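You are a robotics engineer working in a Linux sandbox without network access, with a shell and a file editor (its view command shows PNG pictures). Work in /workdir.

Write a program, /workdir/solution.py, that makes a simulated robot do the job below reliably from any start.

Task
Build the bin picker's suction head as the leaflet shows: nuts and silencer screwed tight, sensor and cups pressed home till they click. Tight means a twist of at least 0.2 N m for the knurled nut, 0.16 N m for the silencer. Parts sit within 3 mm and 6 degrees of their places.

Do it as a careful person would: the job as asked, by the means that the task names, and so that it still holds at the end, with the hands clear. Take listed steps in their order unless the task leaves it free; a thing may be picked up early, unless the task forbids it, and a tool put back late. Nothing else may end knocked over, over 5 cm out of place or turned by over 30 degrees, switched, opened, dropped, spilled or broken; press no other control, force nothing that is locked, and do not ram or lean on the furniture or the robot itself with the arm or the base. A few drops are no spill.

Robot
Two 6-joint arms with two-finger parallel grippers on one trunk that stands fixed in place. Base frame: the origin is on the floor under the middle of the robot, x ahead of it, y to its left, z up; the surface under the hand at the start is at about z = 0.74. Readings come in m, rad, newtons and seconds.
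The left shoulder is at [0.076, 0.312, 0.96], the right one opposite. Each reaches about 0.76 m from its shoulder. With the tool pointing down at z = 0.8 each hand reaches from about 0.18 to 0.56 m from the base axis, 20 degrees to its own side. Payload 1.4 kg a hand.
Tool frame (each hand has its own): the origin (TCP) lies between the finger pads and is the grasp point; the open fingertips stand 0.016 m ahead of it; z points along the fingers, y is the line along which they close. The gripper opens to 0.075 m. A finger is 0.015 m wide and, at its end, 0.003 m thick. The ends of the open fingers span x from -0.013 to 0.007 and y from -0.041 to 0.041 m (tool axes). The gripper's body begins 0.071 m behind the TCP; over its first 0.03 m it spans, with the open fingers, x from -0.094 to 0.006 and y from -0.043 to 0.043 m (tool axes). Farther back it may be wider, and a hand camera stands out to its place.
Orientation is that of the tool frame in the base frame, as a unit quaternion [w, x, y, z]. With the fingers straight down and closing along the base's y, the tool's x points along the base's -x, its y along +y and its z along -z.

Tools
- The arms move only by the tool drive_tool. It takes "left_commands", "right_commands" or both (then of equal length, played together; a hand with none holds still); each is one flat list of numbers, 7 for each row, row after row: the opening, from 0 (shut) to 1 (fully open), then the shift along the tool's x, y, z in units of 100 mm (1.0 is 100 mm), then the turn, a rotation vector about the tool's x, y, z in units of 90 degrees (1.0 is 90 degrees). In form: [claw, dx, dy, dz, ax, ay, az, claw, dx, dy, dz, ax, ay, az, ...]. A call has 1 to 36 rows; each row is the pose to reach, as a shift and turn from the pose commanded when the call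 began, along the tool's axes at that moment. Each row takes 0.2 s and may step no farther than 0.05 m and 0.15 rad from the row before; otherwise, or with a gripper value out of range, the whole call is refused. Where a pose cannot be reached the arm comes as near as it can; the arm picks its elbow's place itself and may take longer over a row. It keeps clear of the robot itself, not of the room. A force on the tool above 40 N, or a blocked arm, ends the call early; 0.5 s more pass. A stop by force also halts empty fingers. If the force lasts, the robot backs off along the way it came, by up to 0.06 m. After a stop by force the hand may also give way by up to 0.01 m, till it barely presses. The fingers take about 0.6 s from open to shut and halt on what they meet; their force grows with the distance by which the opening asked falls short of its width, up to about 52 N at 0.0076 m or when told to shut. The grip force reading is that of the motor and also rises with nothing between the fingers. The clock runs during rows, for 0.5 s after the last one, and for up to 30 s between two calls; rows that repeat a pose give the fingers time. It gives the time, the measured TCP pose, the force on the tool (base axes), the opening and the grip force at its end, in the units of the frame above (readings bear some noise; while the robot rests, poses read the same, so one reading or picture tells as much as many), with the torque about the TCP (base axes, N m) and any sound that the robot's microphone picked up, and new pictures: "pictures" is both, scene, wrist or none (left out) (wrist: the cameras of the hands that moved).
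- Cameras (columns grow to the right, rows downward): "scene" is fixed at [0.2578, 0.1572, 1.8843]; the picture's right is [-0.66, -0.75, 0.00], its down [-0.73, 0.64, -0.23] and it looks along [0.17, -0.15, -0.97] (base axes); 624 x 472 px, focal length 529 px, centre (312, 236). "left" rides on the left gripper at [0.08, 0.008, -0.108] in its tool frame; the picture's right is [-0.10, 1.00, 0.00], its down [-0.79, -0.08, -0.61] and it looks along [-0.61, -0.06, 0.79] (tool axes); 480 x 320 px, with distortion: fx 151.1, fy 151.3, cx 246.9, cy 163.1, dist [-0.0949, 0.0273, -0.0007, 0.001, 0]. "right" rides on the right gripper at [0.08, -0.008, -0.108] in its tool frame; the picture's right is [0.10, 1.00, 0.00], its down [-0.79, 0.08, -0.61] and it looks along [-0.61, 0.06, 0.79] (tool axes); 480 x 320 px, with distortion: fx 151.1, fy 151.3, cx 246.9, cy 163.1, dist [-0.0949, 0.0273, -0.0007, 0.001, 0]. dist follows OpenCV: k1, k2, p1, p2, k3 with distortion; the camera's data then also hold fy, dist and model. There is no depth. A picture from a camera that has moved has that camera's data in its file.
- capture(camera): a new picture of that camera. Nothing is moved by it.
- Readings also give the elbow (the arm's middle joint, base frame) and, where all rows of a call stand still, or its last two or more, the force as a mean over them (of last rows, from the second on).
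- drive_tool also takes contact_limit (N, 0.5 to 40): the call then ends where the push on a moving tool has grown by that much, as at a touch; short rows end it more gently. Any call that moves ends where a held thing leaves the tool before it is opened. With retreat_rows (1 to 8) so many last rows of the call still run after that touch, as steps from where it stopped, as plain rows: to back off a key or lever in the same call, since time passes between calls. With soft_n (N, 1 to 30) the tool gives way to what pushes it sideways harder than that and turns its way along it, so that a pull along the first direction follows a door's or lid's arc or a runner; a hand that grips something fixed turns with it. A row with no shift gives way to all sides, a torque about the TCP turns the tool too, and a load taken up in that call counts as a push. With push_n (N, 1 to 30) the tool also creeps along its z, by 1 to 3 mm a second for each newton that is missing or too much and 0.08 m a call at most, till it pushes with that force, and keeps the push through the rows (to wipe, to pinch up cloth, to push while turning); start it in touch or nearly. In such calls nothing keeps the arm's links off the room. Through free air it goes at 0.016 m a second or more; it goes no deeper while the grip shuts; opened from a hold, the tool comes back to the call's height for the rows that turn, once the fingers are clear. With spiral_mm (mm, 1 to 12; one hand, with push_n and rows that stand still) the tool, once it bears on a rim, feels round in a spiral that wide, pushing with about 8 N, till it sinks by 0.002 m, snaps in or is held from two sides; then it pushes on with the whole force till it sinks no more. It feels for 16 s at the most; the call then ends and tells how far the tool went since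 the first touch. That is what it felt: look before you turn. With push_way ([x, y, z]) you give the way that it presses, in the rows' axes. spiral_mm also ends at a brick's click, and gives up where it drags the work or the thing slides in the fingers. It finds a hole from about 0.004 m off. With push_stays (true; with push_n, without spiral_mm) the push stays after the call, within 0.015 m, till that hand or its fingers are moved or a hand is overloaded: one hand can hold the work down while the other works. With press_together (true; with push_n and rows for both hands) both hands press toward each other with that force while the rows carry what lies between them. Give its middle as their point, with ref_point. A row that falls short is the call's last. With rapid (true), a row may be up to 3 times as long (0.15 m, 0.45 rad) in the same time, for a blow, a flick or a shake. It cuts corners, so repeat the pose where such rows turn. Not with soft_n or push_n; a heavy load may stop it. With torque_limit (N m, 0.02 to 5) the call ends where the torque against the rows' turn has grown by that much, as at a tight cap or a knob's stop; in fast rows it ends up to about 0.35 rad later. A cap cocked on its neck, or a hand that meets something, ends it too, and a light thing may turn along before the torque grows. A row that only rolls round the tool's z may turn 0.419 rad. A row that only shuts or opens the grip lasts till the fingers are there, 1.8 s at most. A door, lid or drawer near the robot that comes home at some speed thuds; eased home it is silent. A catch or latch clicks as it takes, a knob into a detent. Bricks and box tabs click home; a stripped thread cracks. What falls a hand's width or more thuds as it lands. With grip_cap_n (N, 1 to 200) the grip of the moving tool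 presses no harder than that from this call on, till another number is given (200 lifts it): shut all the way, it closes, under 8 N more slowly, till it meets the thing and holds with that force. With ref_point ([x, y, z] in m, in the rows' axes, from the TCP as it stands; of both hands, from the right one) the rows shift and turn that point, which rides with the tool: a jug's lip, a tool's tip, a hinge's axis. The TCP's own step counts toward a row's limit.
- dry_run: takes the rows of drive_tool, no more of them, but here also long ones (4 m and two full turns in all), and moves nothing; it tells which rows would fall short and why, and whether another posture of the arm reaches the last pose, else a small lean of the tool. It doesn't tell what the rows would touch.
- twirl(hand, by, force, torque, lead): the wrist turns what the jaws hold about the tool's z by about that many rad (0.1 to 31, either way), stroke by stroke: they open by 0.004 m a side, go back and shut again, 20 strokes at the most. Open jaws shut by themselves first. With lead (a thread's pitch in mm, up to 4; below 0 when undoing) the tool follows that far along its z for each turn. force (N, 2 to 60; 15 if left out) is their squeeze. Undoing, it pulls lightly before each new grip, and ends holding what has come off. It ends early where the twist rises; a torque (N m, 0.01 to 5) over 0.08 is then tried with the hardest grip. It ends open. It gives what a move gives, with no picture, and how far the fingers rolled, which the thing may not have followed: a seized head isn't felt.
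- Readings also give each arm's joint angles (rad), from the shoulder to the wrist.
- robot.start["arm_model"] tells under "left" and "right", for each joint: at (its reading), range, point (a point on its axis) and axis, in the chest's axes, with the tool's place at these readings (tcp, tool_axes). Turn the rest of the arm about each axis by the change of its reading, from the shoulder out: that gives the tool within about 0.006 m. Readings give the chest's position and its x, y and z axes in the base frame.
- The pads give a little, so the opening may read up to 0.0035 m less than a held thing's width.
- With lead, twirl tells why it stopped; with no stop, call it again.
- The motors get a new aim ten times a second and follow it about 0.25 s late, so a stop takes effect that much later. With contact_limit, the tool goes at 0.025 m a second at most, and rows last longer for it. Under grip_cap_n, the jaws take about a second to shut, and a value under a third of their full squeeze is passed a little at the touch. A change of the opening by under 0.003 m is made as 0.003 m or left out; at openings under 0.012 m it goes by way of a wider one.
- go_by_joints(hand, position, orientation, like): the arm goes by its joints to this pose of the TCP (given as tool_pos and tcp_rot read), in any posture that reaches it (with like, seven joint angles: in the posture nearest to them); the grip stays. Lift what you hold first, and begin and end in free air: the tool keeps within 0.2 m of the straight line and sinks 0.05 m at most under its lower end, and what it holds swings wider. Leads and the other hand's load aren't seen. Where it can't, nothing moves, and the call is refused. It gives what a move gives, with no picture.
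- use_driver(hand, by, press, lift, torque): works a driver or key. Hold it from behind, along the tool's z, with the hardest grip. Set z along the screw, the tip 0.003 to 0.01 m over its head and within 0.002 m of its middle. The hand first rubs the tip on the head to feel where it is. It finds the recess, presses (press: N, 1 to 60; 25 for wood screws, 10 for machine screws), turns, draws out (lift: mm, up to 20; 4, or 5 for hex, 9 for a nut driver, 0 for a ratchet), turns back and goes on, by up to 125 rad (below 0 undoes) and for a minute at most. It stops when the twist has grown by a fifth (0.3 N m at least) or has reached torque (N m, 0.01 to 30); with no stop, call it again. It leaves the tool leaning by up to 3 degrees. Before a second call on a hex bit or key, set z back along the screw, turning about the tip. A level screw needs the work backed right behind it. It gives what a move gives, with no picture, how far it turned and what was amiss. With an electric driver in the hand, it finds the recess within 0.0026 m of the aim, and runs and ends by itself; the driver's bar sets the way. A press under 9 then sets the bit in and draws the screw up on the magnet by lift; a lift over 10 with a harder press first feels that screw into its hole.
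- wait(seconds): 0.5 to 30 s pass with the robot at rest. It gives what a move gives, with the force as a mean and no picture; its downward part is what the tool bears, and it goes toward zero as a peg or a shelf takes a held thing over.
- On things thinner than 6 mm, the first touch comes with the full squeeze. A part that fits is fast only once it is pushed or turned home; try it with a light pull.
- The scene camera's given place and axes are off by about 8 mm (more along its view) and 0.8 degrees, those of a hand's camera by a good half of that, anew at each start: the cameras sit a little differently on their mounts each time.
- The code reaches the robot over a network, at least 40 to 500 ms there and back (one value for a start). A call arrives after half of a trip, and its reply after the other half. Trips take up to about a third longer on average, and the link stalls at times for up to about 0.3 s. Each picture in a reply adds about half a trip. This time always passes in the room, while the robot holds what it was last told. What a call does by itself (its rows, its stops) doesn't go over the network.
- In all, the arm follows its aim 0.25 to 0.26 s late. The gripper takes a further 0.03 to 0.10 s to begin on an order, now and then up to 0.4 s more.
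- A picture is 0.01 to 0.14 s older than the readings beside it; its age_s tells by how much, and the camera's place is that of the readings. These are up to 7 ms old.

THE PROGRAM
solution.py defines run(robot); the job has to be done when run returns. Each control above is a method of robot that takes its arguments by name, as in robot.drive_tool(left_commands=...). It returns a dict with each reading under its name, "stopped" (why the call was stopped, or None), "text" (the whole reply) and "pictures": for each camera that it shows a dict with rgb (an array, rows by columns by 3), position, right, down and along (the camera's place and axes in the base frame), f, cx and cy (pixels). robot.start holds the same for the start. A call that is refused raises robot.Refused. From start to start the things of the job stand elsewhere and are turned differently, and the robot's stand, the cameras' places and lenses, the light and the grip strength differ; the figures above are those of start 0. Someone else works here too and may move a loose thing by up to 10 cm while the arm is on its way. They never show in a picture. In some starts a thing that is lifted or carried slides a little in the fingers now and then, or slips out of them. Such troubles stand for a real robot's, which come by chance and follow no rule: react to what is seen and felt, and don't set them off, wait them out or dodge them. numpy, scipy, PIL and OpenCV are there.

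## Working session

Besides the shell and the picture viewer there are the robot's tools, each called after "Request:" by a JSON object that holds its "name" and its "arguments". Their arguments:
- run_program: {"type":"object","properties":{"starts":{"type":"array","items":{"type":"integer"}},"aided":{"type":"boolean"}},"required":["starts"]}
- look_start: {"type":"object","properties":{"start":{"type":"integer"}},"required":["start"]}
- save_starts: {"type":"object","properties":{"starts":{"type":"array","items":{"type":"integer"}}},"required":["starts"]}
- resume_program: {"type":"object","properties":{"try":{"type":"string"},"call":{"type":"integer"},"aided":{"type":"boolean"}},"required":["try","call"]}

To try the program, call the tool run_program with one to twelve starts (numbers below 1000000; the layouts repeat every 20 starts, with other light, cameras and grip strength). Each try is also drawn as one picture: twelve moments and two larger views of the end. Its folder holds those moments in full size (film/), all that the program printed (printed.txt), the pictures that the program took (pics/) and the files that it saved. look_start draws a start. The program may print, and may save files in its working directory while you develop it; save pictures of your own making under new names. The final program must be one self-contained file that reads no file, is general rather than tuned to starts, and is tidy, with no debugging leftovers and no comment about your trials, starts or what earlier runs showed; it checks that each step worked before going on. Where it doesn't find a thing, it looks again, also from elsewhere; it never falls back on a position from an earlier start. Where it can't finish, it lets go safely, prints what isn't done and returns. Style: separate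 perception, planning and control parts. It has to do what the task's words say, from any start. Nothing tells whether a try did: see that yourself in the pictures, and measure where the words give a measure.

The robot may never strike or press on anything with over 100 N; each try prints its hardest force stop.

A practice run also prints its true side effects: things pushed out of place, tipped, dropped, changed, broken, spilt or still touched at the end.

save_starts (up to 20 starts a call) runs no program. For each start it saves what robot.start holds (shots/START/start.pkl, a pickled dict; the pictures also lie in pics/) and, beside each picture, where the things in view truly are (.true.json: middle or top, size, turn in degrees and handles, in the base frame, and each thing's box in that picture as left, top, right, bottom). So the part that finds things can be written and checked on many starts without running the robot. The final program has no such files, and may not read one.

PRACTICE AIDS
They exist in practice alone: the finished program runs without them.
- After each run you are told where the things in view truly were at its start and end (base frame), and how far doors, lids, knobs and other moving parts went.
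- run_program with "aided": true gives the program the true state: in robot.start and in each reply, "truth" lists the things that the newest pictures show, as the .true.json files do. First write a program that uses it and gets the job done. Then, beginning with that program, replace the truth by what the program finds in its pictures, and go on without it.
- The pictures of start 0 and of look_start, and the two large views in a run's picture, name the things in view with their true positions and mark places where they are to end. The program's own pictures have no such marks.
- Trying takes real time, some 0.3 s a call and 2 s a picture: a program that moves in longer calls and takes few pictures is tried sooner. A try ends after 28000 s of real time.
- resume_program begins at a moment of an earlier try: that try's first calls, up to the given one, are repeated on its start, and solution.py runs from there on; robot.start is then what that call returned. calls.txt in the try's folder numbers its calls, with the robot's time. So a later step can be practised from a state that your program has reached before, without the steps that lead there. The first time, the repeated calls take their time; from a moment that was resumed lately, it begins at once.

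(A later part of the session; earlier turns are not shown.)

```bash
cd /workdir; cat src/c_tracking.py src/d_bench.py
```

```text
# ======================================================================================
# Perception: fitting the models' edges to the pictures
# ======================================================================================

def picture_pose(picture):
    axes = np.array([picture['right'], picture['down'], picture['along']]).T
    return pose(np.array(picture['position']) * 1000, Rotation.from_matrix(axes).as_matrix())


class View:
    """A picture and the pose of its camera; doubt is how far that may be off, as a twist about the pivot."""

    def __init__(self, picture, T, doubt=(0,) * 6, pivot=None, gain=1.0, riders=()):
        self.picture = picture
        self.image = picture['rgb'].astype(np.float32) * np.float32(gain)
        self.T, self.expected, self.doubt = T, T, np.array(doubt, float)
        self.pivot = T[:3, 3] if pivot is None else pivot
        self.riders = list(riders)      # solids that move with the camera: (shapes, pose in its frame)
        self.reading = None             # what the arm read as the picture was taken

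    @property
    def eye(self):
        return self.T[:3, 3]

    def project(self, points, T=None):
        """Pixels of the points, and which of them lie in the picture."""
        T, lens = self.T if T is None else T, self.picture
        local = (points - T[:3, 3]) @ T[:3, :3]
        x, y = local[:, :2].T / np.maximum(local[:, 2], 0.1)
        r = np.minimum(x * x + y * y, 9)
        k1, k2, p1, p2, k3 = lens.get('dist', np.zeros(5))
        radial = 1 + r * (k1 + r * (k2 + r * k3))
        u = (x * radial + 2 * p1 * x * y + p2 * (r + 2 * x * x)) * lens['f'] + lens['cx']
        v = (y * radial + p1 * (r + 2 * y * y) + 2 * p2 * x * y) * lens.get('fy', lens['f']) + lens['cy']
        rows, columns = self.image.shape[:2]
        return np.c_[u, v], (local[:, 2] > 15) & (r < 4.5) & (u > 3) & (u < columns - 4) & (v > 3) & (v < rows - 4)

    def colours(self, pixels):
        pixels = np.atleast_3d(pixels.T).T.astype(np.float32) if pixels.ndim == 2 else pixels.astype(np.float32)
        return cv2.remap(self.image, pixels[..., 0], pixels[..., 1], cv2.INTER_CUBIC, borderMode=cv2.BORDER_REPLICATE)

    def hidden(self, points, things):
        """Which points lie behind the things or behind what rides with the camera."""
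        behind = np.zeros(len(points), bool)
        length = np.linalg.norm(points - self.eye, axis=1)
        for shapes, T in [(t.shapes, t.T) for t in things] + [(s, self.T @ T) for s, T in self.riders]:
            eye, sight = carry(inverse(T), self.eye), (points - self.eye) @ T[:3, :3]
            for planes in (shape.planes for shape in shapes if shape.planes is not None):
                rate = sight @ planes[:, :3].T
                reach = -(planes[:, :3] @ eye + planes[:, 3] + 0.3) / np.where(np.abs(rate) < 1e-9, 1e-9, rate)
                enter, leave = np.where(rate < 0, reach, 0).max(1), np.where(rate >= 0, reach, 9).min(1)
                behind |= (enter < leave) & (enter < 1 - 1 / length)
        return behind


class Edges:
    """The edge points of some things that a view should show."""

    def __init__(self, view, things, others=()):
        rows = [np.zeros((0, 13))]
        for k, thing in enumerate(things):
            R, eye = thing.T[:3, :3], carry(inverse(thing.T), view.eye)
            for points, tangent, outward, tint, shows in (e for shape in thing.shapes for e in shape.edges(eye)):
                rows.append(np.c_[carry(thing.T, points), tangent @ R.T, outward @ R.T,
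                                  np.tile(np.r_[TINTS[tint], k], (len(points), 1))][shows])
        rows = np.vstack(rows)
        rows = rows[view.project(rows[:, :3])[1]]
        rows = rows[~view.hidden(rows[:, :3], [*things, *others])]
        self.view, self.points, self.tint, self.owner = view, rows[:, :3], rows[:, 9:12], rows[:, 12].astype(int)
        self.pixels = view.project(self.points)[0]
        along = view.project(self.points + 0.1 * rows[:, 3:6])[0] - self.pixels
        out = view.project(self.points + 0.1 * rows[:, 6:9])[0] - self.pixels
        normal = along[:, ::-1] * [1, -1] / (np.linalg.norm(along, axis=1, keepdims=True) + 1e-12)
        self.normal = normal * np.where((normal * out).sum(1) < 0, -1, 1)[:, None]

    def seek(self, reach):
        """How far along each normal the edge lies in the picture (pixels), and how sharp it is there."""
        if not len(self.points):
            return np.zeros(0), np.zeros(0)
        step = 0.25
        s = np.arange(-reach - 1, reach + 1.01, step)
        line = self.pixels[:, None] + s[None, :, None] * self.normal[:, None]
        across = (self.normal[:, ::-1] * [1, -1])[:, None]
        colours = sum(self.view.colours(line + k * across) for k in (-0.6, 0, 0.6)) / 3
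        light = np.minimum(0.35 + colours.mean((1, 2)) / 130, 1)
        profile = (colours * self.tint[:, None]).sum(2) / light[:, None]
        fall, s = (profile[:, :-6] - profile[:, 6:]) / (6 * step), s[3:-3]
        peak = (fall[:, 1:-1] >= fall[:, :-2]) & (fall[:, 1:-1] > fall[:, 2:])
        merit = np.where(peak, fall[:, 1:-1], 0) * np.exp(-0.5 * (s[1:-1] / reach) ** 2)
        i, j = np.arange(len(fall)), merit.argmax(1) + 1
        a, b, c = fall[i, j - 1], fall[i, j], fall[i, j + 1]
        return s[j] + step * np.clip(0.5 * (a - c) / np.minimum(a - 2 * b + c, -1e-6), -1, 1), b * (merit.max(1) > 0)

    def gradient(self):
        """Pixels along each normal per millimetre that the point moves."""
        return np.stack([((self.view.project(self.points + 0.1 * axis)[0] - self.pixels) * self.normal).sum(1) / 0.1
                         for axis in np.eye(3)], axis=1)

    def contrast(self, pixels, blur=1.0):
        """Mean evidence (0 to 1) for the edges lying at each of several sets of pixels."""
        step = self.view.colours(pixels - blur * self.normal) - self.view.colours(pixels + blur * self.normal)
        return np.clip((step * self.tint).sum(2) / 40, -0.3, 1).mean(1)


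def fit(views, things, doubts, reaches=(5, 3, 2, 1.5), others=(), hinge=(0, 0, 0), steady=False):
    """Moves the cameras, and the things that have a doubt, till the edges match the pictures.

    Things turn about the hinge in their own frame. Returns, for each thing, how many of its edge points were matched and how many should show.
    """
    movers = list(views) + [thing for thing in things if thing in doubts]
    doubt = np.concatenate([view.doubt * (not steady) for view in views] + [doubts[thing] for thing in movers[len(views):]])
    starts = [view.expected for view in views] + [thing.T for thing in movers[len(views):]]
    anchors = [carry(inverse(view.expected), view.pivot) for view in views] + [hinge] * (len(movers) - len(views))
    free = doubt > 0
    for reach in reaches:
        pivots = [carry(mover.T, anchor) for mover, anchor in zip(movers, anchors)]
        slopes, offsets, sharpness, owners = [], [], [], []
        for v, view in enumerate(views):
            edges = Edges(view, things, others)
            pull, slope = edges.gradient(), np.zeros((len(edges.points), len(doubt)))
            for m, mover in enumerate(movers):
                if m == v or m >= len(views):
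                    sign = -1.0 if m == v else (edges.owner == things.index(mover))[:, None]
                    slope[:, 6 * m:6 * m + 6] = sign * np.c_[pull, np.cross(edges.points - pivots[m], pull)]
            for store, value in zip((slopes, offsets, sharpness, owners), (slope, *edges.seek(reach), edges.owner)):
                store.append(value)
        slope, offset, sharp, owner = (np.concatenate(x) for x in (slopes, offsets, sharpness, owners))
        slope = slope[:, free] * doubt[free]
        gone = np.concatenate([np.r_[pivot - carry(start, anchor), difference(mover.T, start)[3:]]
                               for mover, start, anchor, pivot in zip(movers, starts, anchors, pivots)])[free] / doubt[free]
        change, noise = np.zeros(free.sum()), max(0.6, reach / 3)
        for _ in range(8):
            weight = np.clip((sharp - 4) / 14, 0, 1) / noise ** 2 / (1 + ((slope @ change - offset) / (0.6 * noise)) ** 2)
            change = np.linalg.solve((slope.T * weight) @ slope + np.eye(len(change)), (slope.T * weight) @ offset - gone)
        twists = np.zeros(len(doubt))
        twists[free] = change * doubt[free]
        for mover, twist, pivot in zip(movers, twists.reshape(-1, 6), pivots):
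            mover.T = twisted(mover.T, twist, pivot)
    matched = (sharp > 5) & (np.abs(slope @ change - offset) < 0.8)
    return {thing: (int(matched[owner == k].sum()), int((owner == k).sum())) for k, thing in enumerate(things)}


def share(support, least=10):
    matched, shown = support
    return matched / max(shown, least)


def swing_camera(view, things, span):
    """Turns the camera, by up to span, to where the things' edges match best."""
    for span, n in ((span, 6), (span / 5, 2)):
        edges = Edges(view, things)
        if not len(edges.points):
            return
        steps = np.linspace(-span, span, 2 * n + 1)
        options = [view.T @ pose(axes=rot([a, b, c])) for a in steps for b in steps for c in steps[::2]]
        pixels = np.array([view.project(edges.points, T)[0] for T in options])
        view.T = options[int(np.argmax(edges.contrast(pixels, 1 + 15 * span)))]


def agreement(support):
    """The share of edge points that matched, but for one thing that may have been moved; none if a fixture is amiss."""
    total = np.sum(list(support.values()), axis=0)
    if any(thing.kind in FIXTURES and counts[1] > max(total[1] / 5, 40) and share(counts) < 0.45 for thing, counts in support.items()):
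        return 0.0
    moved = [counts for thing, counts in support.items() if thing.kind not in FIXTURES and share(counts) < 0.3]
    return max(share(total - counts, 60) for counts in [(0, 0), *moved])


def align(view, things, doubts, spans):
    """Fits the view's pose, and the things that have a doubt, from swings of several spans till the edges match.

    Returns how well they agree, each thing's counts and each thing's pose as fitted.
    """
    before, tries = {thing: thing.T for thing in things}, []
    for span in spans:
        view.T = view.expected
        if span:
            swing_camera(view, things, span)
        support = fit([view], things, doubts, (8, 5, 3, 2, 1.5) if span else (5, 3, 2, 1.5))
        tries.append((agreement(support), support, {thing: thing.T for thing in things}, view.T))
        for thing in things:
            thing.T = before[thing]
        if tries[-1][0] > 0.7:
            break
    quality, support, found, view.T = max(tries, key=lambda result: result[0])
    return quality, support, found


def fit_mount(pictures, mount, width, gain):
    """The camera's pose on the gripper, from where it shows the fingers."""
    fingers = Thing('fingers', pose(), finger_outline(width))
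    views = [View(picture, mount, gain=gain) for picture in pictures]
    fit(views, [fingers], {fingers: (8, 8, 8, 0, 0, 0)}, (10, 8, 5, 3, 2, 1.5))
    return inverse(fingers.T) @ mount


# ======================================================================================
# Perception: finding things by their colours
# ======================================================================================

PALETTE = dict(table=(140, 100, 64), blue=(25, 70, 130), red=(210, 70, 45), white=(200, 190, 175), dark=(45, 43, 40),
               green=(45, 140, 55), yellow=(215, 160, 25))
# A kind's colour, and the width, length and mean height of the patch that it shows in that colour.
PATCHES = {'manifold': ('blue', 54, 363, 62), 'gasket': ('red', 56, 240, 3), 'plate': ('white', 60, 240, 9),
           'rack': ('dark', 54, 255, 5), 'tray': ('dark', 52, 230, 4),
           'large cup': ('green', 36, 36, 28), 'small cup': ('yellow', 28, 28, 28),
           'nut': ('white', 28, 28, 13), 'silencer': ('dark', 36, 36, 20),
           'sensor': ('yellow', 18, 18, 42), 'nozzle': ('yellow', 14, 14, 35), 'filter': ('dark', 20, 20, 20)}


def hue(colours):
    log = np.log(np.maximum(colours, 0) + 14.0)
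    return log - 0.6 * log.mean(-1, keepdims=True)


def table_gain(views):
    """The gain on red, green and blue that gives the table its usual colour in these views."""
    points = np.array([(x, y, TABLE) for x in range(300, 650, 10) for y in range(-450, 450, 10)], float)
    colours = []
    for view in views:
        pixels, inside = view.project(points)
        colours.append(view.colours(pixels)[0][inside & ~view.hidden(points, [])])
    gain = np.array(PALETTE['table']) / np.maximum(np.median(np.vstack(colours), axis=0), 10)
    return np.clip(gain / gain[1], 0.75, 1.3) * np.clip(gain[1], 0.5, 2)


class Chart:
    """The colours in a view, laid out on the table's plane; what the things hide is left blank."""
    STEP = 3.0

    def __init__(self, view, things=()):
        x, y = np.meshgrid(np.arange(200, 800, self.STEP), np.arange(-660, 660, self.STEP))
        self.eye, self.points = view.eye, np.dstack([x, y, np.full_like(x, TABLE)])
        pixels, inside = view.project(self.points.reshape(-1, 3))
        self.known = (inside & ~view.hidden(self.points.reshape(-1, 3), [])).reshape(x.shape)
        seen = hue(view.colours(pixels.reshape(*x.shape, 2)))
        self.labels = np.argmin([((seen - hue(np.array(colour))) ** 2).sum(2) for colour in PALETTE.values()], axis=0)
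        self.labels[view.hidden(self.points.reshape(-1, 3), things).reshape(x.shape)] = -1

    def guesses(self, kind, floor, count):
        """Scores and poses of the patches that look most like such a thing standing at that height."""
        colour, width, length, height = PATCHES[kind]
        scale = (self.eye[2] - TABLE) / (self.eye[2] - floor - height)
        evidence = (((self.labels == list(PALETTE).index(colour)) - 0.5) * self.known).astype(np.float32)
        reach = int((length / 2 + 20) * scale / self.STEP)
        x, y = np.mgrid[-reach:reach + 1, -reach:reach + 1][::-1] * self.STEP / scale
        yaws, scores = np.arange(-90, 90, 4) * DEG if length > width else [0.0], []
        for yaw in yaws:
            across, along = np.abs(x * np.cos(yaw) + y * np.sin(yaw)), np.abs(y * np.cos(yaw) - x * np.sin(yaw))
            outside = np.maximum(across - width / 2, along - length / 2) if length > width else np.hypot(x, y) - width / 2
            core = (np.hypot(x, y) < 7.5) & (kind == 'nut')
            inner, band = (outside < 0) & ~core, (outside > 2) & (outside < 12)
            kernel = inner / inner.sum() - (band + 3 * core) / (band + 3 * core).sum()
            scores.append(cv2.filter2D(evidence, -1, kernel.astype(np.float32)))
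        score, turn, found = np.max(scores, axis=0), np.argmax(scores, axis=0), []
        while len(found) < count and score.max() > 0.12:
            peak = np.unravel_index(score.argmax(), score.shape)
            place = self.eye + (self.points[peak] - self.eye) / scale
            if np.hypot(place[0], abs(place[1]) - 250) < 720:
                found.append((score[peak], pose(np.r_[place[:2], floor], rot(UP * yaws[turn[peak]]))))
            score[np.linalg.norm(self.points - self.points[peak], axis=2) < 0.4 * (width + length) * scale] = 0
        return found


# ======================================================================================
# Perception: what is known of the bench
# ======================================================================================

# How many of each kind there are and how high over the table they are kept, in the order in which they are sought.
KIT = {'manifold': (1, 0), 'gasket': (1, 14), 'plate': (1, 14), 'large cup': (2, 6), 'small cup': (2, 6),
       'rack': (1, 0), 'tray': (1, 0), 'sensor': (1, 4), 'nozzle': (1, 4), 'filter': (4, 4),
       'silencer': (1, 0), 'nut': (2, 0)}
RACKED = ('sensor', 'nozzle', 'filter')
CUPS = ('large cup', 'small cup')


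class Bench:
    def __init__(self):
        self.things, self.last_view = [], None

    def all(self, kind):
        return [thing for thing in self.things if thing.kind == kind]

    def one(self, kind):
        return self.all(kind)[0]

    def others(self, thing):
        return [other for other in self.things if other is not thing]

    def around(self, hand, radius=280):
        return [thing for thing in near(self.things, hand.true[:3, 3], radius) if thing is not hand.load]

    def missing(self):
        return [kind for kind, (count, _) in KIT.items() if len(self.all(kind)) < count]

    def fixture_near(self, place):
        return min((thing for thing in self.things if thing.kind in FIXTURES), key=lambda thing: span_to(thing, place))

    # ---- finding ---------------------------------------------------------------------

    def survey(self, views):
        """Maps the bench afresh from views whose poses are only roughly known. Returns those that could be placed."""
        self.things = []
        if not self.find_manifold(views):
            return []
        placed = [view for view in views if align(view, self.things, {}, (0.1, 0.2, 0))[0] > 0.4]
        for kinds in (('gasket', 'plate'), KIT, KIT):
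            self.refine(placed)
            self.seek(placed, kinds)
        return placed

    def find_manifold(self, views):
        guesses = [(score, view, T) for view in views for score, T in Chart(view).guesses('manifold', TABLE, 1) if score > 0.4]
        if not guesses:
            return False
        best = yaw_of(max(guesses, key=lambda guess: guess[0])[2])
        place = np.median([T[:3, 3] for _, _, T in guesses], axis=0)
        yaw = best + np.median([wrap(2 * (yaw_of(T) - best)) / 2 for _, _, T in guesses])
        ways = [Thing('manifold', pose(place, rot(UP * (yaw + turn)))) for turn in (0, np.pi)]
        qualities = [np.mean([align(view, [thing], {}, (0.1, 0.2))[0] for _, view, _ in guesses]) for thing in ways]
        if max(qualities) > 0.4:
            self.things.append(ways[int(np.argmax(qualities))])
        return bool(self.things)

    def refine(self, views):
        """Fits all cameras and things to all the views at once."""
        if views:
            fit(views, self.things, {thing: (20, 20, 0, 0, 0, 0.1 * thing.long) for thing in self.things}, (3, 2, 1.5, 1.5))

    def seek(self, views, kinds=KIT):
        """Adds the missing things that the views show."""
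        kinds = [kind for kind in self.missing() if kind in kinds]
        bulky = [thing for thing in self.things if thing.kind in ('manifold', 'gasket', 'plate')]
        charts = [Chart(view, bulky) for view in views if kinds]
        for kind in kinds:
            for guesses in self.guesses(kind, charts):
                for thing in self.confirm(kind, guesses, views):
                    if kind in self.missing() and self.has_room(thing):
                        self.things.append(thing)
                if kind not in self.missing():
                    break
        for cup in (thing for thing in self.things if thing.kind in CUPS and not thing.fitted):
            if any(span_to(tray, cup.place) > 30 for tray in self.all('tray')):
                cup.T = shifted(cup.T, UP * (TABLE - cup.place[2]))

    def guesses(self, kind, charts):
        """Lists of scores and poses: first for where such a thing is kept, then for the bare table."""
        count, floor = KIT[kind]
        if kind in RACKED:
            yield [(0.6, rack.T @ pose((0, y, floor))) for rack in self.all('rack') for y in RACK_SLOTS]
        for floor in [0] if kind in RACKED else [floor, 0] if kind in ('gasket', 'plate') else [floor]:
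            found = [guess for chart in charts for guess in chart.guesses(kind, TABLE + floor, 2 + 3 * count)]
            yield sorted(found, key=lambda guess: -guess[0])

    def has_room(self, thing):
        half = HALF_LENGTHS.get(thing.kind, 0)
        inside = [(0, y, z) for y in np.arange(-half, half + 1, 8) for z in (10 if thing.kind in RACKED else 2, thing.height - 1)]
        return gaps(carry(thing.T, inside), near(self.things, thing.place, half + 40)).min() > 0.5

    def confirm(self, kind, guesses, views):
        """The things whose colours and edges the views show at or near the guessed poses, the clearest first."""
        found, tried = [], []
        for score, T in guesses:
            thing, slotted = Thing(kind, T), kind in RACKED and T[2, 3] > TABLE + 2
            doubt, reaches = (((15, 15, 0, 0, 0, 0.05), (8, 5, 3, 2, 1.5)) if thing.long else
                              ((1, 1, 0, 0, 0, 0), (2, 1.5)) if slotted else ((6, 6, 0, 0, 0, 0), (4, 2.5, 1.5)))
            if self.has_room(thing) and all(norm(thing.place - place) > 5 + 10 * thing.long for place in tried):
                tried.append(thing.place)
                support = fit(views, [thing], {thing: doubt}, reaches, near(self.things, thing.place, 200), steady=True)
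                tried.append(thing.place)
                shown = share(support[thing], 150 if thing.long else 35)
                if shown > 0.5 and (thing.long or shown + score > 1.05):
                    found.append((shown + score, thing))
        return [thing for _, thing in sorted(found, key=lambda pair: -pair[0])]

    # ---- tracking --------------------------------------------------------------------

    def look(self, hand, loose=None):
        """Finds from its newest picture where the hand is, measured from the nearest fixture.

        The things in loose (with their doubts) are located afresh. Returns how well each thing showed,
        or nothing if the picture is not recognised.
        """
        loose = loose or {}
        anchor = self.fixture_near(next((thing.place for thing in loose), hand.true[:3, 3]))
        things = [thing for thing in self.things if thing is anchor or thing in loose or thing in self.around(hand)]
        doubts = {thing: (2, 2, 0, 0, 0, 0.01 * thing.long) for thing in things
                  if thing is not anchor and not (thing.fitted and anchor.kind == 'manifold')} | loose
        view = hand.view((4, 4, 4, 0.02, 0.02, 0.02))
        quality, support, found = align(view, things, doubts, (0, 0.05, 0.12))
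        if quality < 0.56:
            return {}
        hand.seen_at(view)
        self.last_view = view
        for thing in loose:
            if share(support[thing]) > 0.4:
                thing.T = found[thing]
        return {thing: share(counts) for thing, counts in support.items()}

    def hides(self, hand, thing):
        """Whether other things keep the hand's camera from seeing this one."""
        return len(Edges(hand.view((0,) * 6), [thing], self.others(thing)).points) < 10

    def inspect_load(self, hand, doubt, slide=0.0, reaches=(3, 2, 1.5)):
        """Finds from its newest picture how the load lies in the fingers. Returns how well it showed, and that.

        The doubt is along the hand's heading, along its jaws and upward, about a pose that has slid down by so much.
        """
        frame = inverse(pose(hand.true[:3, 3], rot(UP * yaw_of(hand.true))))
        load, *others = (Thing(thing.kind, frame @ thing.T) for thing in [hand.load, *self.around(hand)])
        load.T = shifted(load.T, -UP * slide)
        view = View(hand.picture, frame @ hand.true @ hand.mount, gain=hand.gain,
                    riders=[(gripper_solids(hand.width), inverse(hand.mount))])
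        support = fit([view], [load], {load: doubt}, reaches, others, carry(inverse(hand.grip), PINCH))
        return share(support[load]), inverse(frame @ hand.true) @ load.T
```

```bash
cd /workdir; cat src/e_planning.py src/f_control.py; cat build.py; cat dev/devlib.py; cat dev/x16.py
```

```text
# ======================================================================================
# Planning: what an arm can reach, and with which attitude the hand is clear of the things
# ======================================================================================

class Arm:
    """The arm's kinematics in its working posture (elbow up)."""
    SHOULDER, UPPER, FORE, BEND, WRIST = 20.0, 263.8, 252.2, 0.2402, 74.0
    WRIST_IN_TOOL = np.array([-44.0, 0.0, -166.3])
    STIFFNESS = np.array([75, 72, 70, 13, 10, 10]) * 1000.0     # N mm per rad
    FRICTION = np.array([2.2, 8, 6, 5, 3.5, 2]) / 1000          # rad by which each joint trails its aim

    def __init__(self, start, side):
        self.base = (np.array(start['chest position']) + np.array(start['arm_model'][side]['point'][0]) * [1, 1, 0]) * 1000
        self.drift = Drift(self)
        self.span = 513.0       # the farthest from the shoulder that the knuckle may go

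    def solve(self, T):
        """The joints' axes, a point on each, and the least angle by which they keep off their limits."""
        wrist, finger = carry(T, self.WRIST_IN_TOOL), T[:3, 2]
        out = (wrist - self.base) * [1, 1, 0]
        out /= norm(out)
        side = np.cross(UP, out)
        forward = np.cross(finger, side)
        forward /= norm(forward)
        shoulder = self.base + self.SHOULDER * out
        knuckle = wrist + self.WRIST * np.cross(forward, side)
        r, z = (knuckle - shoulder) @ out, knuckle[2] - shoulder[2]
        cosine = (r * r + z * z - self.UPPER ** 2 - self.FORE ** 2) / (2 * self.UPPER * self.FORE)
        fold = np.arccos(np.clip(cosine, -1, 1))
        lift = np.arctan2(r, z) - np.arctan2(self.FORE * np.sin(fold), self.UPPER + self.FORE * np.cos(fold))
        elbow = shoulder + self.UPPER * (np.sin(lift) * out + np.cos(lift) * UP)
        pitch = np.pi - np.arctan2(forward[2], forward @ out) - lift - fold - self.BEND
        roll = np.arctan2(T[:3, 1] @ forward, -T[:3, 0] @ forward)
        stretch = (self.span - np.hypot(r, z)) / 65
        margin = min(stretch, 2.7 - fold, 1.536 - abs(pitch), 2.06 - abs(roll), 2.05 - lift, 1.5 + lift)
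        return (np.array([UP, side, side, side, forward, finger]),
                np.array([self.base, shoulder, elbow, knuckle, wrist, wrist]), margin)

    def margin(self, T):
        return self.solve(twisted(T, -self.drift.trend(T)))[2]

    def azimuth(self, T):
        x, y, _ = carry(T, self.WRIST_IN_TOOL) - self.base
        return np.arctan2(y, x)

    def bearing(self, place):
        return np.arctan2(place[1] - self.base[1], place[0] - self.base[0])

    def jacobian(self, T):
        axes, points, _ = self.solve(T)
        return np.r_[np.cross(axes, T[:3, 3] - points).T, axes.T]

    def aim_for(self, T, before, force, point):
        """The aim that brings the soft joints from before to T and makes them exert the force at the point."""
        axes, points, _ = self.solve(T)
        motion = np.linalg.lstsq(self.jacobian(T), difference(T, before), rcond=None)[0]
        angles = (self.FRICTION * np.tanh(motion / self.FRICTION)
                  + (np.cross(point - points, force) * axes).sum(1) / self.STIFFNESS)
        for axis, pivot, angle in zip(axes[::-1], points[::-1], angles[::-1]):
            T = twisted(T, np.r_[0, 0, 0, axis * angle], pivot)
        return T


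class Drift:
    """Learns, from the camera, how far the hand truly lies from where the motors read it.

    A Gaussian process: offsets of the joints, the tool and the bench, sag under the arm's weight and the
    first joint's play, plus what nearby poses and recent looks have in common.
    """
    PLAY = 0.0045
    SPREAD = np.r_[[0.02] * 3, [0.035] * 3, [3.0] * 3, [0.03] * 3, [0.015] * 3, 0.001, [4.0] * 3]
    UNIT = np.r_[[1.0] * 3, [0.004] * 3]

    def __init__(self, arm):
        self.arm, self.looks, self.weights, self.causes = arm, [], np.zeros(0), np.zeros(len(self.SPREAD))

    def describe(self, T, lag):
        _, points, _ = self.arm.solve(T)
        J, frame = self.arm.jacobian(T), np.kron(np.eye(2), T[:3, :3])
        lever = np.linalg.norm((carry(T, (-30, 0, -110)) - points[1:4])[:, :2], axis=1) / 400
        features = np.c_[J, frame, J[:, 1:4] * lever, J[:, 0] * lag / self.PLAY * 2, np.eye(6, 3)]
        features = features * self.SPREAD / self.UNIT[:, None]
        return features, np.r_[T[:3, 3], carry(T, (0, 0, -150)), carry(T, (80, 0, 0))], J[:, 0] * lag

    @staticmethod
    def covariance(a, b, looks_apart):
        common = 1.5 ** 2 * np.exp(-0.5 * (norm(a[1] - b[1]) / 150) ** 2)
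        common += 0.8 ** 2 * np.exp(-norm(a[1] - b[1]) / 60 - looks_apart / 3)
        return a[0] @ b[0].T + common * np.eye(6)

    def learn(self, read, lag, true):
        at = self.describe(read, lag)
        self.looks = self.looks[-39:] + [(at, (difference(true, read) - at[2]) / self.UNIT)]
        K = np.block([[self.covariance(a, b, abs(i - j)) for j, (b, _) in enumerate(self.looks)]
                      for i, (a, _) in enumerate(self.looks)])
        self.weights = np.linalg.solve(K + 0.02 * np.eye(len(K)), np.concatenate([seen for _, seen in self.looks]))
        self.causes = np.vstack([at[0] for at, _ in self.looks]).T @ self.weights

    def trend(self, read):
        """The offset, roughly and quickly."""
        return self.describe(read, 0)[0] @ self.causes * self.UNIT

    def offset(self, read, lag):
        at = self.describe(read, lag)
        if not self.looks:
            return at[2]
        k = np.hstack([self.covariance(at, b, len(self.looks) - 1 - j) for j, (b, _) in enumerate(self.looks)])
        return at[2] + k @ self.weights * self.UNIT


def gaps(points, things):
    """How near the points come to the table and to each solid of the things (negative inside)."""
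    found = [points[:, 2].min() - TABLE]
    for thing in things:
        local = carry(inverse(thing.T), points)
        found += [(local @ shape.planes[:, :3].T + shape.planes[:, 3]).max(1).min()
                  for shape in thing.shapes if shape.planes is not None]
    return np.array(found)


def span_to(thing, place):
    """How far the place is from the thing's middle line, seen from above."""
    x, y, _ = carry(inverse(thing.T), place)
    return np.hypot(x, max(abs(y) - HALF_LENGTHS.get(thing.kind, 0), 0))


def near(things, place, radius):
    return [thing for thing in things if span_to(thing, place) < radius]


PINCH = np.array([1.0, 0.0, 11.0])


def pinching(place, heading, lean):
    """The tool's pose with the middle of the fingertips' pads at the place."""
    axes = tool_axes(heading, lean)
    return pose(place - axes @ PINCH, axes)


def swing(place, lean, start, end):
    """The tool's poses on its way round the vertical through the place, from one heading to another."""
    n = max(int(np.ceil(abs(end - start) / 0.135)), 1)
    return [pinching(place, heading, lean) for heading in np.linspace(start, end, n + 1)[1:]]


def awkwardness(arm, T, points, obstacles, rise=30):
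    """A cost for the hand working at T: near the joints' limits or near the obstacles it is high."""
    margin = min(arm.margin(T), arm.margin(shifted(T, UP * rise)))
    if margin < 0.1:
        return np.inf
    gap = gaps(carry(T, points), obstacles)
    return (40 * max(0.45 - margin, 0) ** 2 + 0.1 * np.sum(np.maximum(6 - gap, 0) ** 2)
            + 20 * np.sum(np.maximum(1 - gap, 0)))


def best_heading(arm, place, lean, opening, obstacles):
    """The cost and the tool's pose of the best way to pinch at the place with this lean."""
    points, obstacles, options = gripper_points(opening), near(obstacles, place, 150), []
    for swing in np.arange(-90, 91, 10) * DEG:
        T = pinching(place, arm.bearing(place) + swing, lean)
        options.append((awkwardness(arm, T, points, obstacles) + 1.5 * swing ** 2, T))
    return min(options, key=lambda option: option[0])


def plan_transfer(arm, source, target, openings, obstacles):
    """The cost, the tool's pose for taking a round thing, and the lean and heading for leaving it upright."""
    options = []
    for lean in np.arange(15, 55, 3) * DEG:
        (a, A), (b, B) = (best_heading(arm, place, lean, opening, obstacles)
                          for place, opening in zip((source, target), openings))
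        options.append((a + b + 4 * lean ** 2, A, lean, [yaw_of(B)]))
    return min(options, key=lambda option: option[0])


def plan_reach_over(arm, place, heading, opening, obstacles):
    """The cost and the tool's pose for pinching close behind an obstacle, at full stretch and with the pads' near edges."""
    points, obstacles, options = gripper_points(opening), near(obstacles, place, 150), []
    for lean in np.arange(10, 31) * DEG:
        for beyond in range(10):
            T = pinching(place + rot(UP * heading)[:, 0] * beyond, heading, lean)
            tight = max(1 - gaps(carry(T, points), obstacles).min(), 0)
            options.append((beyond + 10 * tight ** 2 + 1000 * max(0.09 - arm.margin(T), 0), T))
    return min(options, key=lambda option: option[0])


def plan_strokes(arm, place, lean, opening, obstacles):
    """The cost, and the first and last heading, of clockwise strokes about the vertical through the place."""
    points, obstacles = gripper_points(opening), near(obstacles, place, 150)
    headings = arm.bearing(place) + np.arange(70, -71, -10) * DEG
    costs = [awkwardness(arm, pinching(place, heading, lean), points, obstacles) for heading in headings]
    return min((max(costs[i:i + n + 1]) + 25 / n + 0.02 * abs(i + n / 2 - 7), headings[i], headings[i + n])
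               for n in range(3, 11) for i in range(len(headings) - n))


def plan_screwing(arm, source, target, opening, obstacles):
    """The cost, the tool's pose for taking a round thing, and the lean and headings for screwing it down."""
    options = []
    for lean in np.arange(18, 49, 3) * DEG:
        (a, grasp), (b, *headings) = (plan(arm, place, lean, opening, obstacles)
                                      for plan, place in ((best_heading, source), (plan_strokes, target)))
        options.append((a + b + 4 * lean ** 2, grasp, lean, headings))
    return min(options, key=lambda option: option[0])


def plan_long_transfer(arm, thing, target, spot, opening, obstacles):
    """The cost and the tool's pose for pinching a long thing lengthwise, with the fingertips' corners at a spot on it."""
    options, points = [], gripper_points(opening)
    for lean in np.arange(20, 61, 2.5) * DEG:
        axes = tool_axes(0, lean)
        relative = pose(spot - axes @ (FINGER_FRONT, 0, 16), axes)
        cost = sum(awkwardness(arm, T @ relative, points, near(obstacles, T[:3, 3], 250), 45) for T in (thing.T, target))
        options.append((cost + 2 * lean ** 2, thing.T @ relative))
    return min(options, key=lambda option: option[0])


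def within_reach(arm, T, margin=0.2):
    """T, or the nearest pose to it on the way to the shoulder that the arm reaches."""
    back = arm.base - T[:3, 3]
    for step in range(0, 200, 5):
        trial = shifted(T, back * [1, 1, 0] / norm(back[:2]) * step)
        if arm.margin(trial) > margin:
            return trial
    return T


def route(arm, start, goal, points, obstacles, room=18):
    """Poses that lead up from the start, over the obstacles and down to the goal."""
    way = [start] + between(start, goal, 25, 0.2)
    height = max(start[2, 3], goal[2, 3])
    if norm(difference(goal, start)[:2]) > 60:
        height = max(height, TABLE + 55 - (points @ start[2, :3]).min())
    while height < 1000 and any(
            gaps(carry(shifted(T, UP * (height - T[2, 3])), points), near(obstacles, T[:3, 3], 220)).min() < room for T in way):
        height += 8
    over = [within_reach(arm, shifted(T, UP * (height - T[2, 3]))) for T in [start] + between(start, goal, 90, 0.28)]
    return over + [goal]


def hand_points(opening, load=None, grip=None):
    """Points on the hand and on the underside of its load, in the tool frame."""
    points = gripper_points(opening)
    if load is None:
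        return points
    half = HALF_LENGTHS.get(load.kind)
    foot = ([(x, y, 0) for x in (-28, 0, 28) for y in np.linspace(-half, half, 17)] if half
            else np.r_[circle(8)[0] * 15, [(0, 0, 0)]])
    return np.r_[points, carry(grip, foot)]


# ======================================================================================
# Control: one hand, where it truly is, and how it moves
# ======================================================================================

class Leg:
    """A stretch of a move: to a true pose (None stays), pressing with a force, with the jaws at an opening."""

    def __init__(self, goal=None, force=None, opening=None, step=45, turn=0.14, rest=0):
        self.goal, self.force, self.opening = goal, force, opening
        self.step, self.turn, self.rest = step, turn, rest


def turning(place, lean, start, end, force=None):
    """The legs that take the pinching fingers round the vertical through the place, from one heading to another."""
    return [Leg(T, force, turn=0.149) for T in swing(place, lean, start, end)] + [Leg(rest=1)]


class Hand:
    FULL = 75.0     # the jaws' widest opening
    SAG = 9.0       # how far the hand comes to rest below the pose that the robot holds as commanded

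    def __init__(self, robot, side):
        self.robot, self.side = robot, side
        self.arm = Arm(robot.start, side)
        self.drift = self.arm.drift
        self.lag = 0.0                      # of the first joint's link behind its motor
        self.load, self.grip = None, None   # the held thing and its pose in the tool frame
        self.weight, self.held_width, self.clicks = 0.0, 0.0, 0
        self.take(robot.start)
        self.aim, self.opening = self.read, self.width
        self.aim_checks = 0
        self.mount = inverse(self.read) @ picture_pose(self.picture)
        self.gain = 1.0

    def take(self, reply, way=None):
        w, x, y, z = reply[self.side + '_tcp_rot']
        self.read = pose(np.array(reply[self.side + '_tool_pos']) * 1000, Rotation.from_quat([x, y, z, w]).as_matrix())
        if way is not None:
            self.lag = self.lag_after([*way, self.read])
        self.reply, self.picture = reply, reply.get('pictures', {}).get(self.side)
        self.width = reply[self.side + '_width'] * 1000
        self.force = np.array(reply.get(self.side + '_mean force', reply[self.side + '_wrist_force']))
        self.moment = np.array(reply[self.side + '_moment'])
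        self.clicks += any(sound in str(reply.get('heard')) for sound in ('snap', 'click'))
        self.put(twisted(self.read, self.drift.offset(self.read, self.lag)))

    def put(self, true):
        self.true = true
        if self.load:
            self.load.T = true @ self.grip

    def hold(self, thing, grip, weight):
        self.load, self.grip, self.weight, self.held_width = thing, grip, weight, self.width

    def let_go(self):
        self.load, self.weight = None, 0.0

    @property
    def emptied(self):
        return self.load is not None and self.width < 0.55 * self.held_width

    def lag_after(self, readings):
        lag = self.lag
        for step in np.diff([self.arm.azimuth(T) for T in readings]):
            lag = np.clip(lag - step, -Drift.PLAY / 2, Drift.PLAY / 2)
        return lag

    def reading_for(self, goal, way=()):
        """What the motors will read when the hand truly is at the goal."""
        wanted = twisted(goal, difference(self.read, self.true))
        for _ in range(2):
            lag = self.lag_after([self.read, *way, wanted])
            wanted = twisted(wanted, difference(goal, twisted(wanted, self.drift.offset(wanted, lag))))
        return wanted

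    def follow(self, legs, picture=False, **options):
        """Runs the legs in one go. Returns the reading that the last leg should end with."""
        aims, openings, way = [self.aim], [self.opening], [self.read]
        for leg in legs:
            wanted = way[-1] if leg.goal is None else self.reading_for(leg.goal, way[1:])
            point = carry(wanted @ self.grip, (0, 0, 0)) if self.load else carry(wanted, PINCH)
            aim = aims[-1] if leg.goal is None and leg.force is None else self.arm.aim_for(
                wanted, way[-1], UP * self.weight + (0 if leg.force is None else np.array(leg.force)), point)
            rows = between(aims[-1], aim, leg.step, leg.turn) + [aim] * leg.rest
            aims, way = aims + rows, way + [wanted]
            openings += [openings[-1] if leg.opening is None else leg.opening] * len(rows)
        for first in range(1, len(aims), 36):
            rows, last = [], min(first + 36, len(aims))
            for T, opening in zip(aims[first:last], openings[first:last]):
                step = inverse(self.aim) @ T
                rows += [np.clip(opening / self.FULL, 0, 1), *(step[:3, 3] / 100), *(rotvec(step[:3, :3]) / (90 * DEG))]
            reply = self.robot.drive_tool(**{self.side + '_commands': [float(x) for x in rows]},
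                                          pictures='wrist' if picture and last == len(aims) else 'none', **options)
            self.aim, self.opening = aims[last - 1], openings[last - 1]
            self.take(reply, way[:-1])
            short = 'out of reach' in reply['text']
            if short or reply['stopped']:
                self.aim, self.aim_checks = shifted(self.read, -UP * self.SAG * bool(reply['stopped'])), 0
                self.arm.span -= 4 * short
                raise Stopped(f"the {self.side} arm was stopped: {reply['stopped'] or 'out of reach'}")
            if self.emptied:
                raise Trouble(f'the {self.load.kind} has left the {self.side} hand')
        return way[-1]

    def travel(self, legs, picture=False):
        """Follows legs that end in free air, where the reading shows how well the aim is known."""
        wanted = self.follow(legs, picture)
        self.aim_checks += 1
        self.aim = twisted(self.aim, difference(self.read, wanted) * max(1 / (self.aim_checks + 0.3), 0.25))

    def view(self, doubt):
        """The newest picture, with the gripper and its load as what hides things in it."""
        riders = [(gripper_solids(self.width), inverse(self.mount))]
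        if self.load:
            riders.append((self.load.shapes, inverse(self.mount) @ self.grip))
        view = View(self.picture, self.true @ self.mount, doubt, self.true[:3, 3], self.gain, riders)
        view.reading = self.read, self.lag
        return view

    def seen_at(self, view):
        """Learns from one of its views whose pose has been fitted."""
        true = view.T @ inverse(self.mount)
        self.drift.learn(*view.reading, true)
        self.put(true if view.picture is self.picture else twisted(self.read, self.drift.offset(self.read, self.lag)))


import sys,glob,os
os.chdir('/workdir')
parts=[open(f).read() for f in sorted(glob.glob('src/[a-z]_*.py'))]
core=''.join(parts).rstrip('\n')+'\n'
open('dev/core.py','w').write(core)
tail=''.join('\n\n'+open(f'dev/{t}.py').read() for t in sys.argv[1:])
open('solution.py','w').write(core+tail)
compile(core+tail,'solution.py','exec');print(len(core.splitlines()),'lines',sys.argv[1:])
# ---- dev helpers
import pickle,time,os,sys,traceback,builtins,types
np.set_printoptions(suppress=True,linewidth=220,formatter={'float':lambda x:f'{x:.1f}'},legacy='1.25')
LOG=[];LOOKS=[];SNAPS={};DEV=open('dev.txt','w',buffering=1)
def dev(*a): builtins.print(*a,file=DEV)
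def print(*a): dev('!!!!',f'[{ROBOT.n}]',*a);builtins.print(f'[{ROBOT.n}]',*a)
NAMES={'filter cartridge':'filter','ejector nozzle':'nozzle','gasket':'gasket','cup plate':'plate','knurled nut':'nut','silencer':'silencer','proximity sensor':'sensor','large suction cup':'large cup','small suction cup':'small cup'}
class Spy:
    def __init__(s,robot):
        s.r=robot;s.start=robot.start;s.Refused=robot.Refused;s.n=0;s.last=robot.start;s.truth=robot.start.get('truth');s.t0=time.time()
        s.keep('start',{},robot.start)
    job=None
    def keep(s,name,kw,r):
        LOG.append((name,kw,{k:({c:{a:b for a,b in p.items() if a!='rgb'} for c,p in v.items()} if k=='pictures' else v) for k,v in r.items()},time.time()-s.t0))
        for c,p in r.get('pictures',{}).items(): p['call']=s.n;p['cam']=c
    def __getattr__(s,name):
        f=getattr(s.r,name)
        def g(**kw):
            s.n+=1;r=f(**kw);s.last=r;s.keep(name,kw,r)
            if r.get('truth') and r.get('pictures'): s.truth=r['truth']
            return r
        return g
def true_of(robot,thing):
    ts=[t for t in (robot.truth or []) if NAMES.get(t['name'])==thing.kind]
    if not ts: return None
    c=carry(thing.T,(0,0,thing.height/2))
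    try:
        M=robot.job.bench.one('manifold').T;o=np.array([50,-50,0])*(start_no()%20==16)
        Y=pose(np.array([565.5,49.5,740])+o);c=carry(Y@inverse(M),c)
    except Exception: pass
    t=min(ts,key=lambda t:norm(np.array(t['centre'])*1e3-c))
    return np.array(t['centre'])*1e3,c,t
def tell(robot,hand,tag,thing=None,goal=None):
    s=f'[{robot.n}] {hand.side[0]} {tag} w={hand.width:.1f} F={hand.force} Mz={hand.moment[2]:.2f}'
    if goal is not None:
        d=difference(hand.true,goal);s+=f' off={d[:3]} {d[3:]/DEG}'
    if thing is not None and hand.picture is not None:
        r=true_of(robot,thing)
        if r: s+=f' TRUE={r[0].round().astype(int)} {r[2]["tilt"]}/{r[2]["yaw"]:.0f} e-t={r[1]-r[0]}'
    if robot.last.get('stopped'): s+=' STOP '+str(robot.last['stopped'])
    dev(s)
def state(self,hand):
    return dict(call=hand.picture['call'],side=hand.side,pred=hand.true,read=hand.read,lag=hand.lag,mount=hand.mount,gain=hand.gain,width=hand.width,grip=hand.grip,
             load=self.things.index(hand.load) if hand.load in self.things else None,things=[(t.kind,t.T,t.fitted) for t in self.things])
_look=Bench.look
def look(self,hand,loose=None):
    pred=hand.true;rec=state(self,hand);rec['loose']={self.things.index(t):d for t,d in (loose or {}).items()};LOOKS.append(rec)
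    r=_look(self,hand,loose);rec['true']=hand.true;rec['after']=[t.T for t in self.things]
    fx=max((q for t,q in r.items() if t.kind in FIXTURES),default=-1)
    tell(hand.robot,hand,getattr(hand,'who','')+f' q={fx:.2f} sur={difference(hand.true,pred)[:3]} '+' '.join(f'{t.kind}:{r.get(t,-1):.2f}' for t in loose or {}),hand.load or next(iter(loose or {}),None),getattr(hand,'goal',None))
    return r
Bench.look=look
def save(): pickle.dump((LOG,LOOKS),open('log.pkl','wb'));pickle.dump(SNAPS,open('snaps.pkl','wb'))
_follow=Hand.follow
def follow(self,legs,picture=False,**o):
    try: return _follow(self,legs,picture,**o)
    finally:
        self.goal=next((l.goal for l in legs[::-1] if l.goal is not None),None);self.who=sys._getframe(1).f_code.co_name
        if self.who=='travel': self.who=sys._getframe(2).f_code.co_name
        if not picture or self.reply['stopped'] or self.emptied: tell(self.robot,self,self.who,None,self.goal)
        snd=[l for l in self.reply['text'].splitlines() if not l.startswith(('left_','right_','chest','time_s','right joints','left joints','stops so far'))]
        if snd: dev('      TEXT',snd)
Hand.follow=follow
_m=types.ModuleType('core');sys.modules['core']=_m
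for _n,_c in list(globals().items()):
    if isinstance(_c,type) and _c.__module__==__name__: _c.__module__='core';setattr(_m,_n,_c)
Hand.__getstate__=lambda h:{k:v for k,v in h.__dict__.items() if k not in('robot','reply','picture')}
Job.__getstate__=lambda h:{k:v for k,v in h.__dict__.items() if k not in('robot',)}
Bench.__getstate__=lambda h:dict(h.__dict__,last_view=None)
_names={id(v):k for k,v in MODELS.items()}
Thing.__getstate__=lambda t:dict(t.__dict__,shapes=_names.get(id(t.shapes),t.shapes))
def _ss(t,d): t.__dict__.update(d);t.shapes=MODELS[d['shapes']] if isinstance(d['shapes'],str) else d['shapes']
Thing.__setstate__=_ss
def mark(name):
    dev(f'######## {name} call {ROBOT.n} t={ROBOT.last["time_s"]:.0f} cpu={time.process_time():.0f} real={time.time()-ROBOT.t0:.0f}');SNAPS[ROBOT.n]=pickle.dumps(ROBOT.job)
def restore(robot,run,call):
    job=pickle.loads(pickle.load(open(f'/workdir/runs/{run}/snaps.pkl','rb'))[call]);robot.n=call;LOG[0][1]['n0']=call
    for p in robot.start.get('pictures',{}).values(): p['call']=call
    for h in job.hands: h.robot=robot;h.reply=robot.start;h.picture=robot.start.get('pictures',{}).get(h.side)
    job.robot=robot;robot.job=job
    return job
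def start_no(): return int(os.getcwd().split('start')[-1].split('_')[0])
_init=Job.__init__
RESUME=None
def init(self,robot):
    if RESUME: self.__dict__.update(restore(robot,*RESUME).__dict__)
    else: _init(self,robot)
    robot.job=self
Job.__init__=init
_run=run
def run(robot):
    global ROBOT
    ROBOT=robot=Spy(robot)
    try: globals().get('exp',_run)(robot)
    except Exception: traceback.print_exc(file=sys.stdout);traceback.print_exc(file=DEV)
    finally: mark('end');save()
_lwl=Job.look_with_load
def lwl(self,hand):
    g=hand.grip;q=_lwl(self,hand);d=difference(hand.true@hand.grip,hand.true@g)
    r=true_of(hand.robot,hand.load);LOOKS[-1]['grip2']=hand.grip
    dev(f'      load q={q:.2f} moved={d[:3]} {d[3:]/DEG} foot={hand.load.place} rv={rotvec(hand.load.T[:3,:3])/DEG}',f'e-t={r[1]-r[0]}' if r else '')
    return q
Job.look_with_load=lwl
def _wrap(name,before):
    f=getattr(Job,name)
    def g(self,*a,**k): before(self,*a,**k);return f(self,*a,**k)
    setattr(Job,name,g)
def desc(w): return f"{w.hand.side[0]} c={w.cost:.1f} ln={np.degrees(np.arccos(-w.grasp[2,2])):.0f} h={yaw_of(w.grasp)/DEG:.0f}>{'' if w.headings is None else np.degrees(w.headings).round().astype(int).tolist()}"
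_wrap('fit_part',lambda s,*a:mark(f'fit {a}'))
_wrap('recover',lambda s,*a:mark(f'recover {a}'))
_wrap('pick',lambda s,w,t:dev(f'---- pick {t.kind} {t.place} {desc(w)}'))
_survey=Job.survey
def survey(self):
    _survey(self);dev('SURVEY',self.bench.one('manifold').place,f"{yaw_of(self.bench.one('manifold').T)/DEG:.1f}",*[f'{t.kind}{(r[1]-r[0])[:2]}' for t in self.bench.things for r in [true_of(ROBOT,t)] if r])
Job.survey=survey
def exp(robot):
    job=Job(robot);job.survey();mark('clear');job.clear_behind()
```

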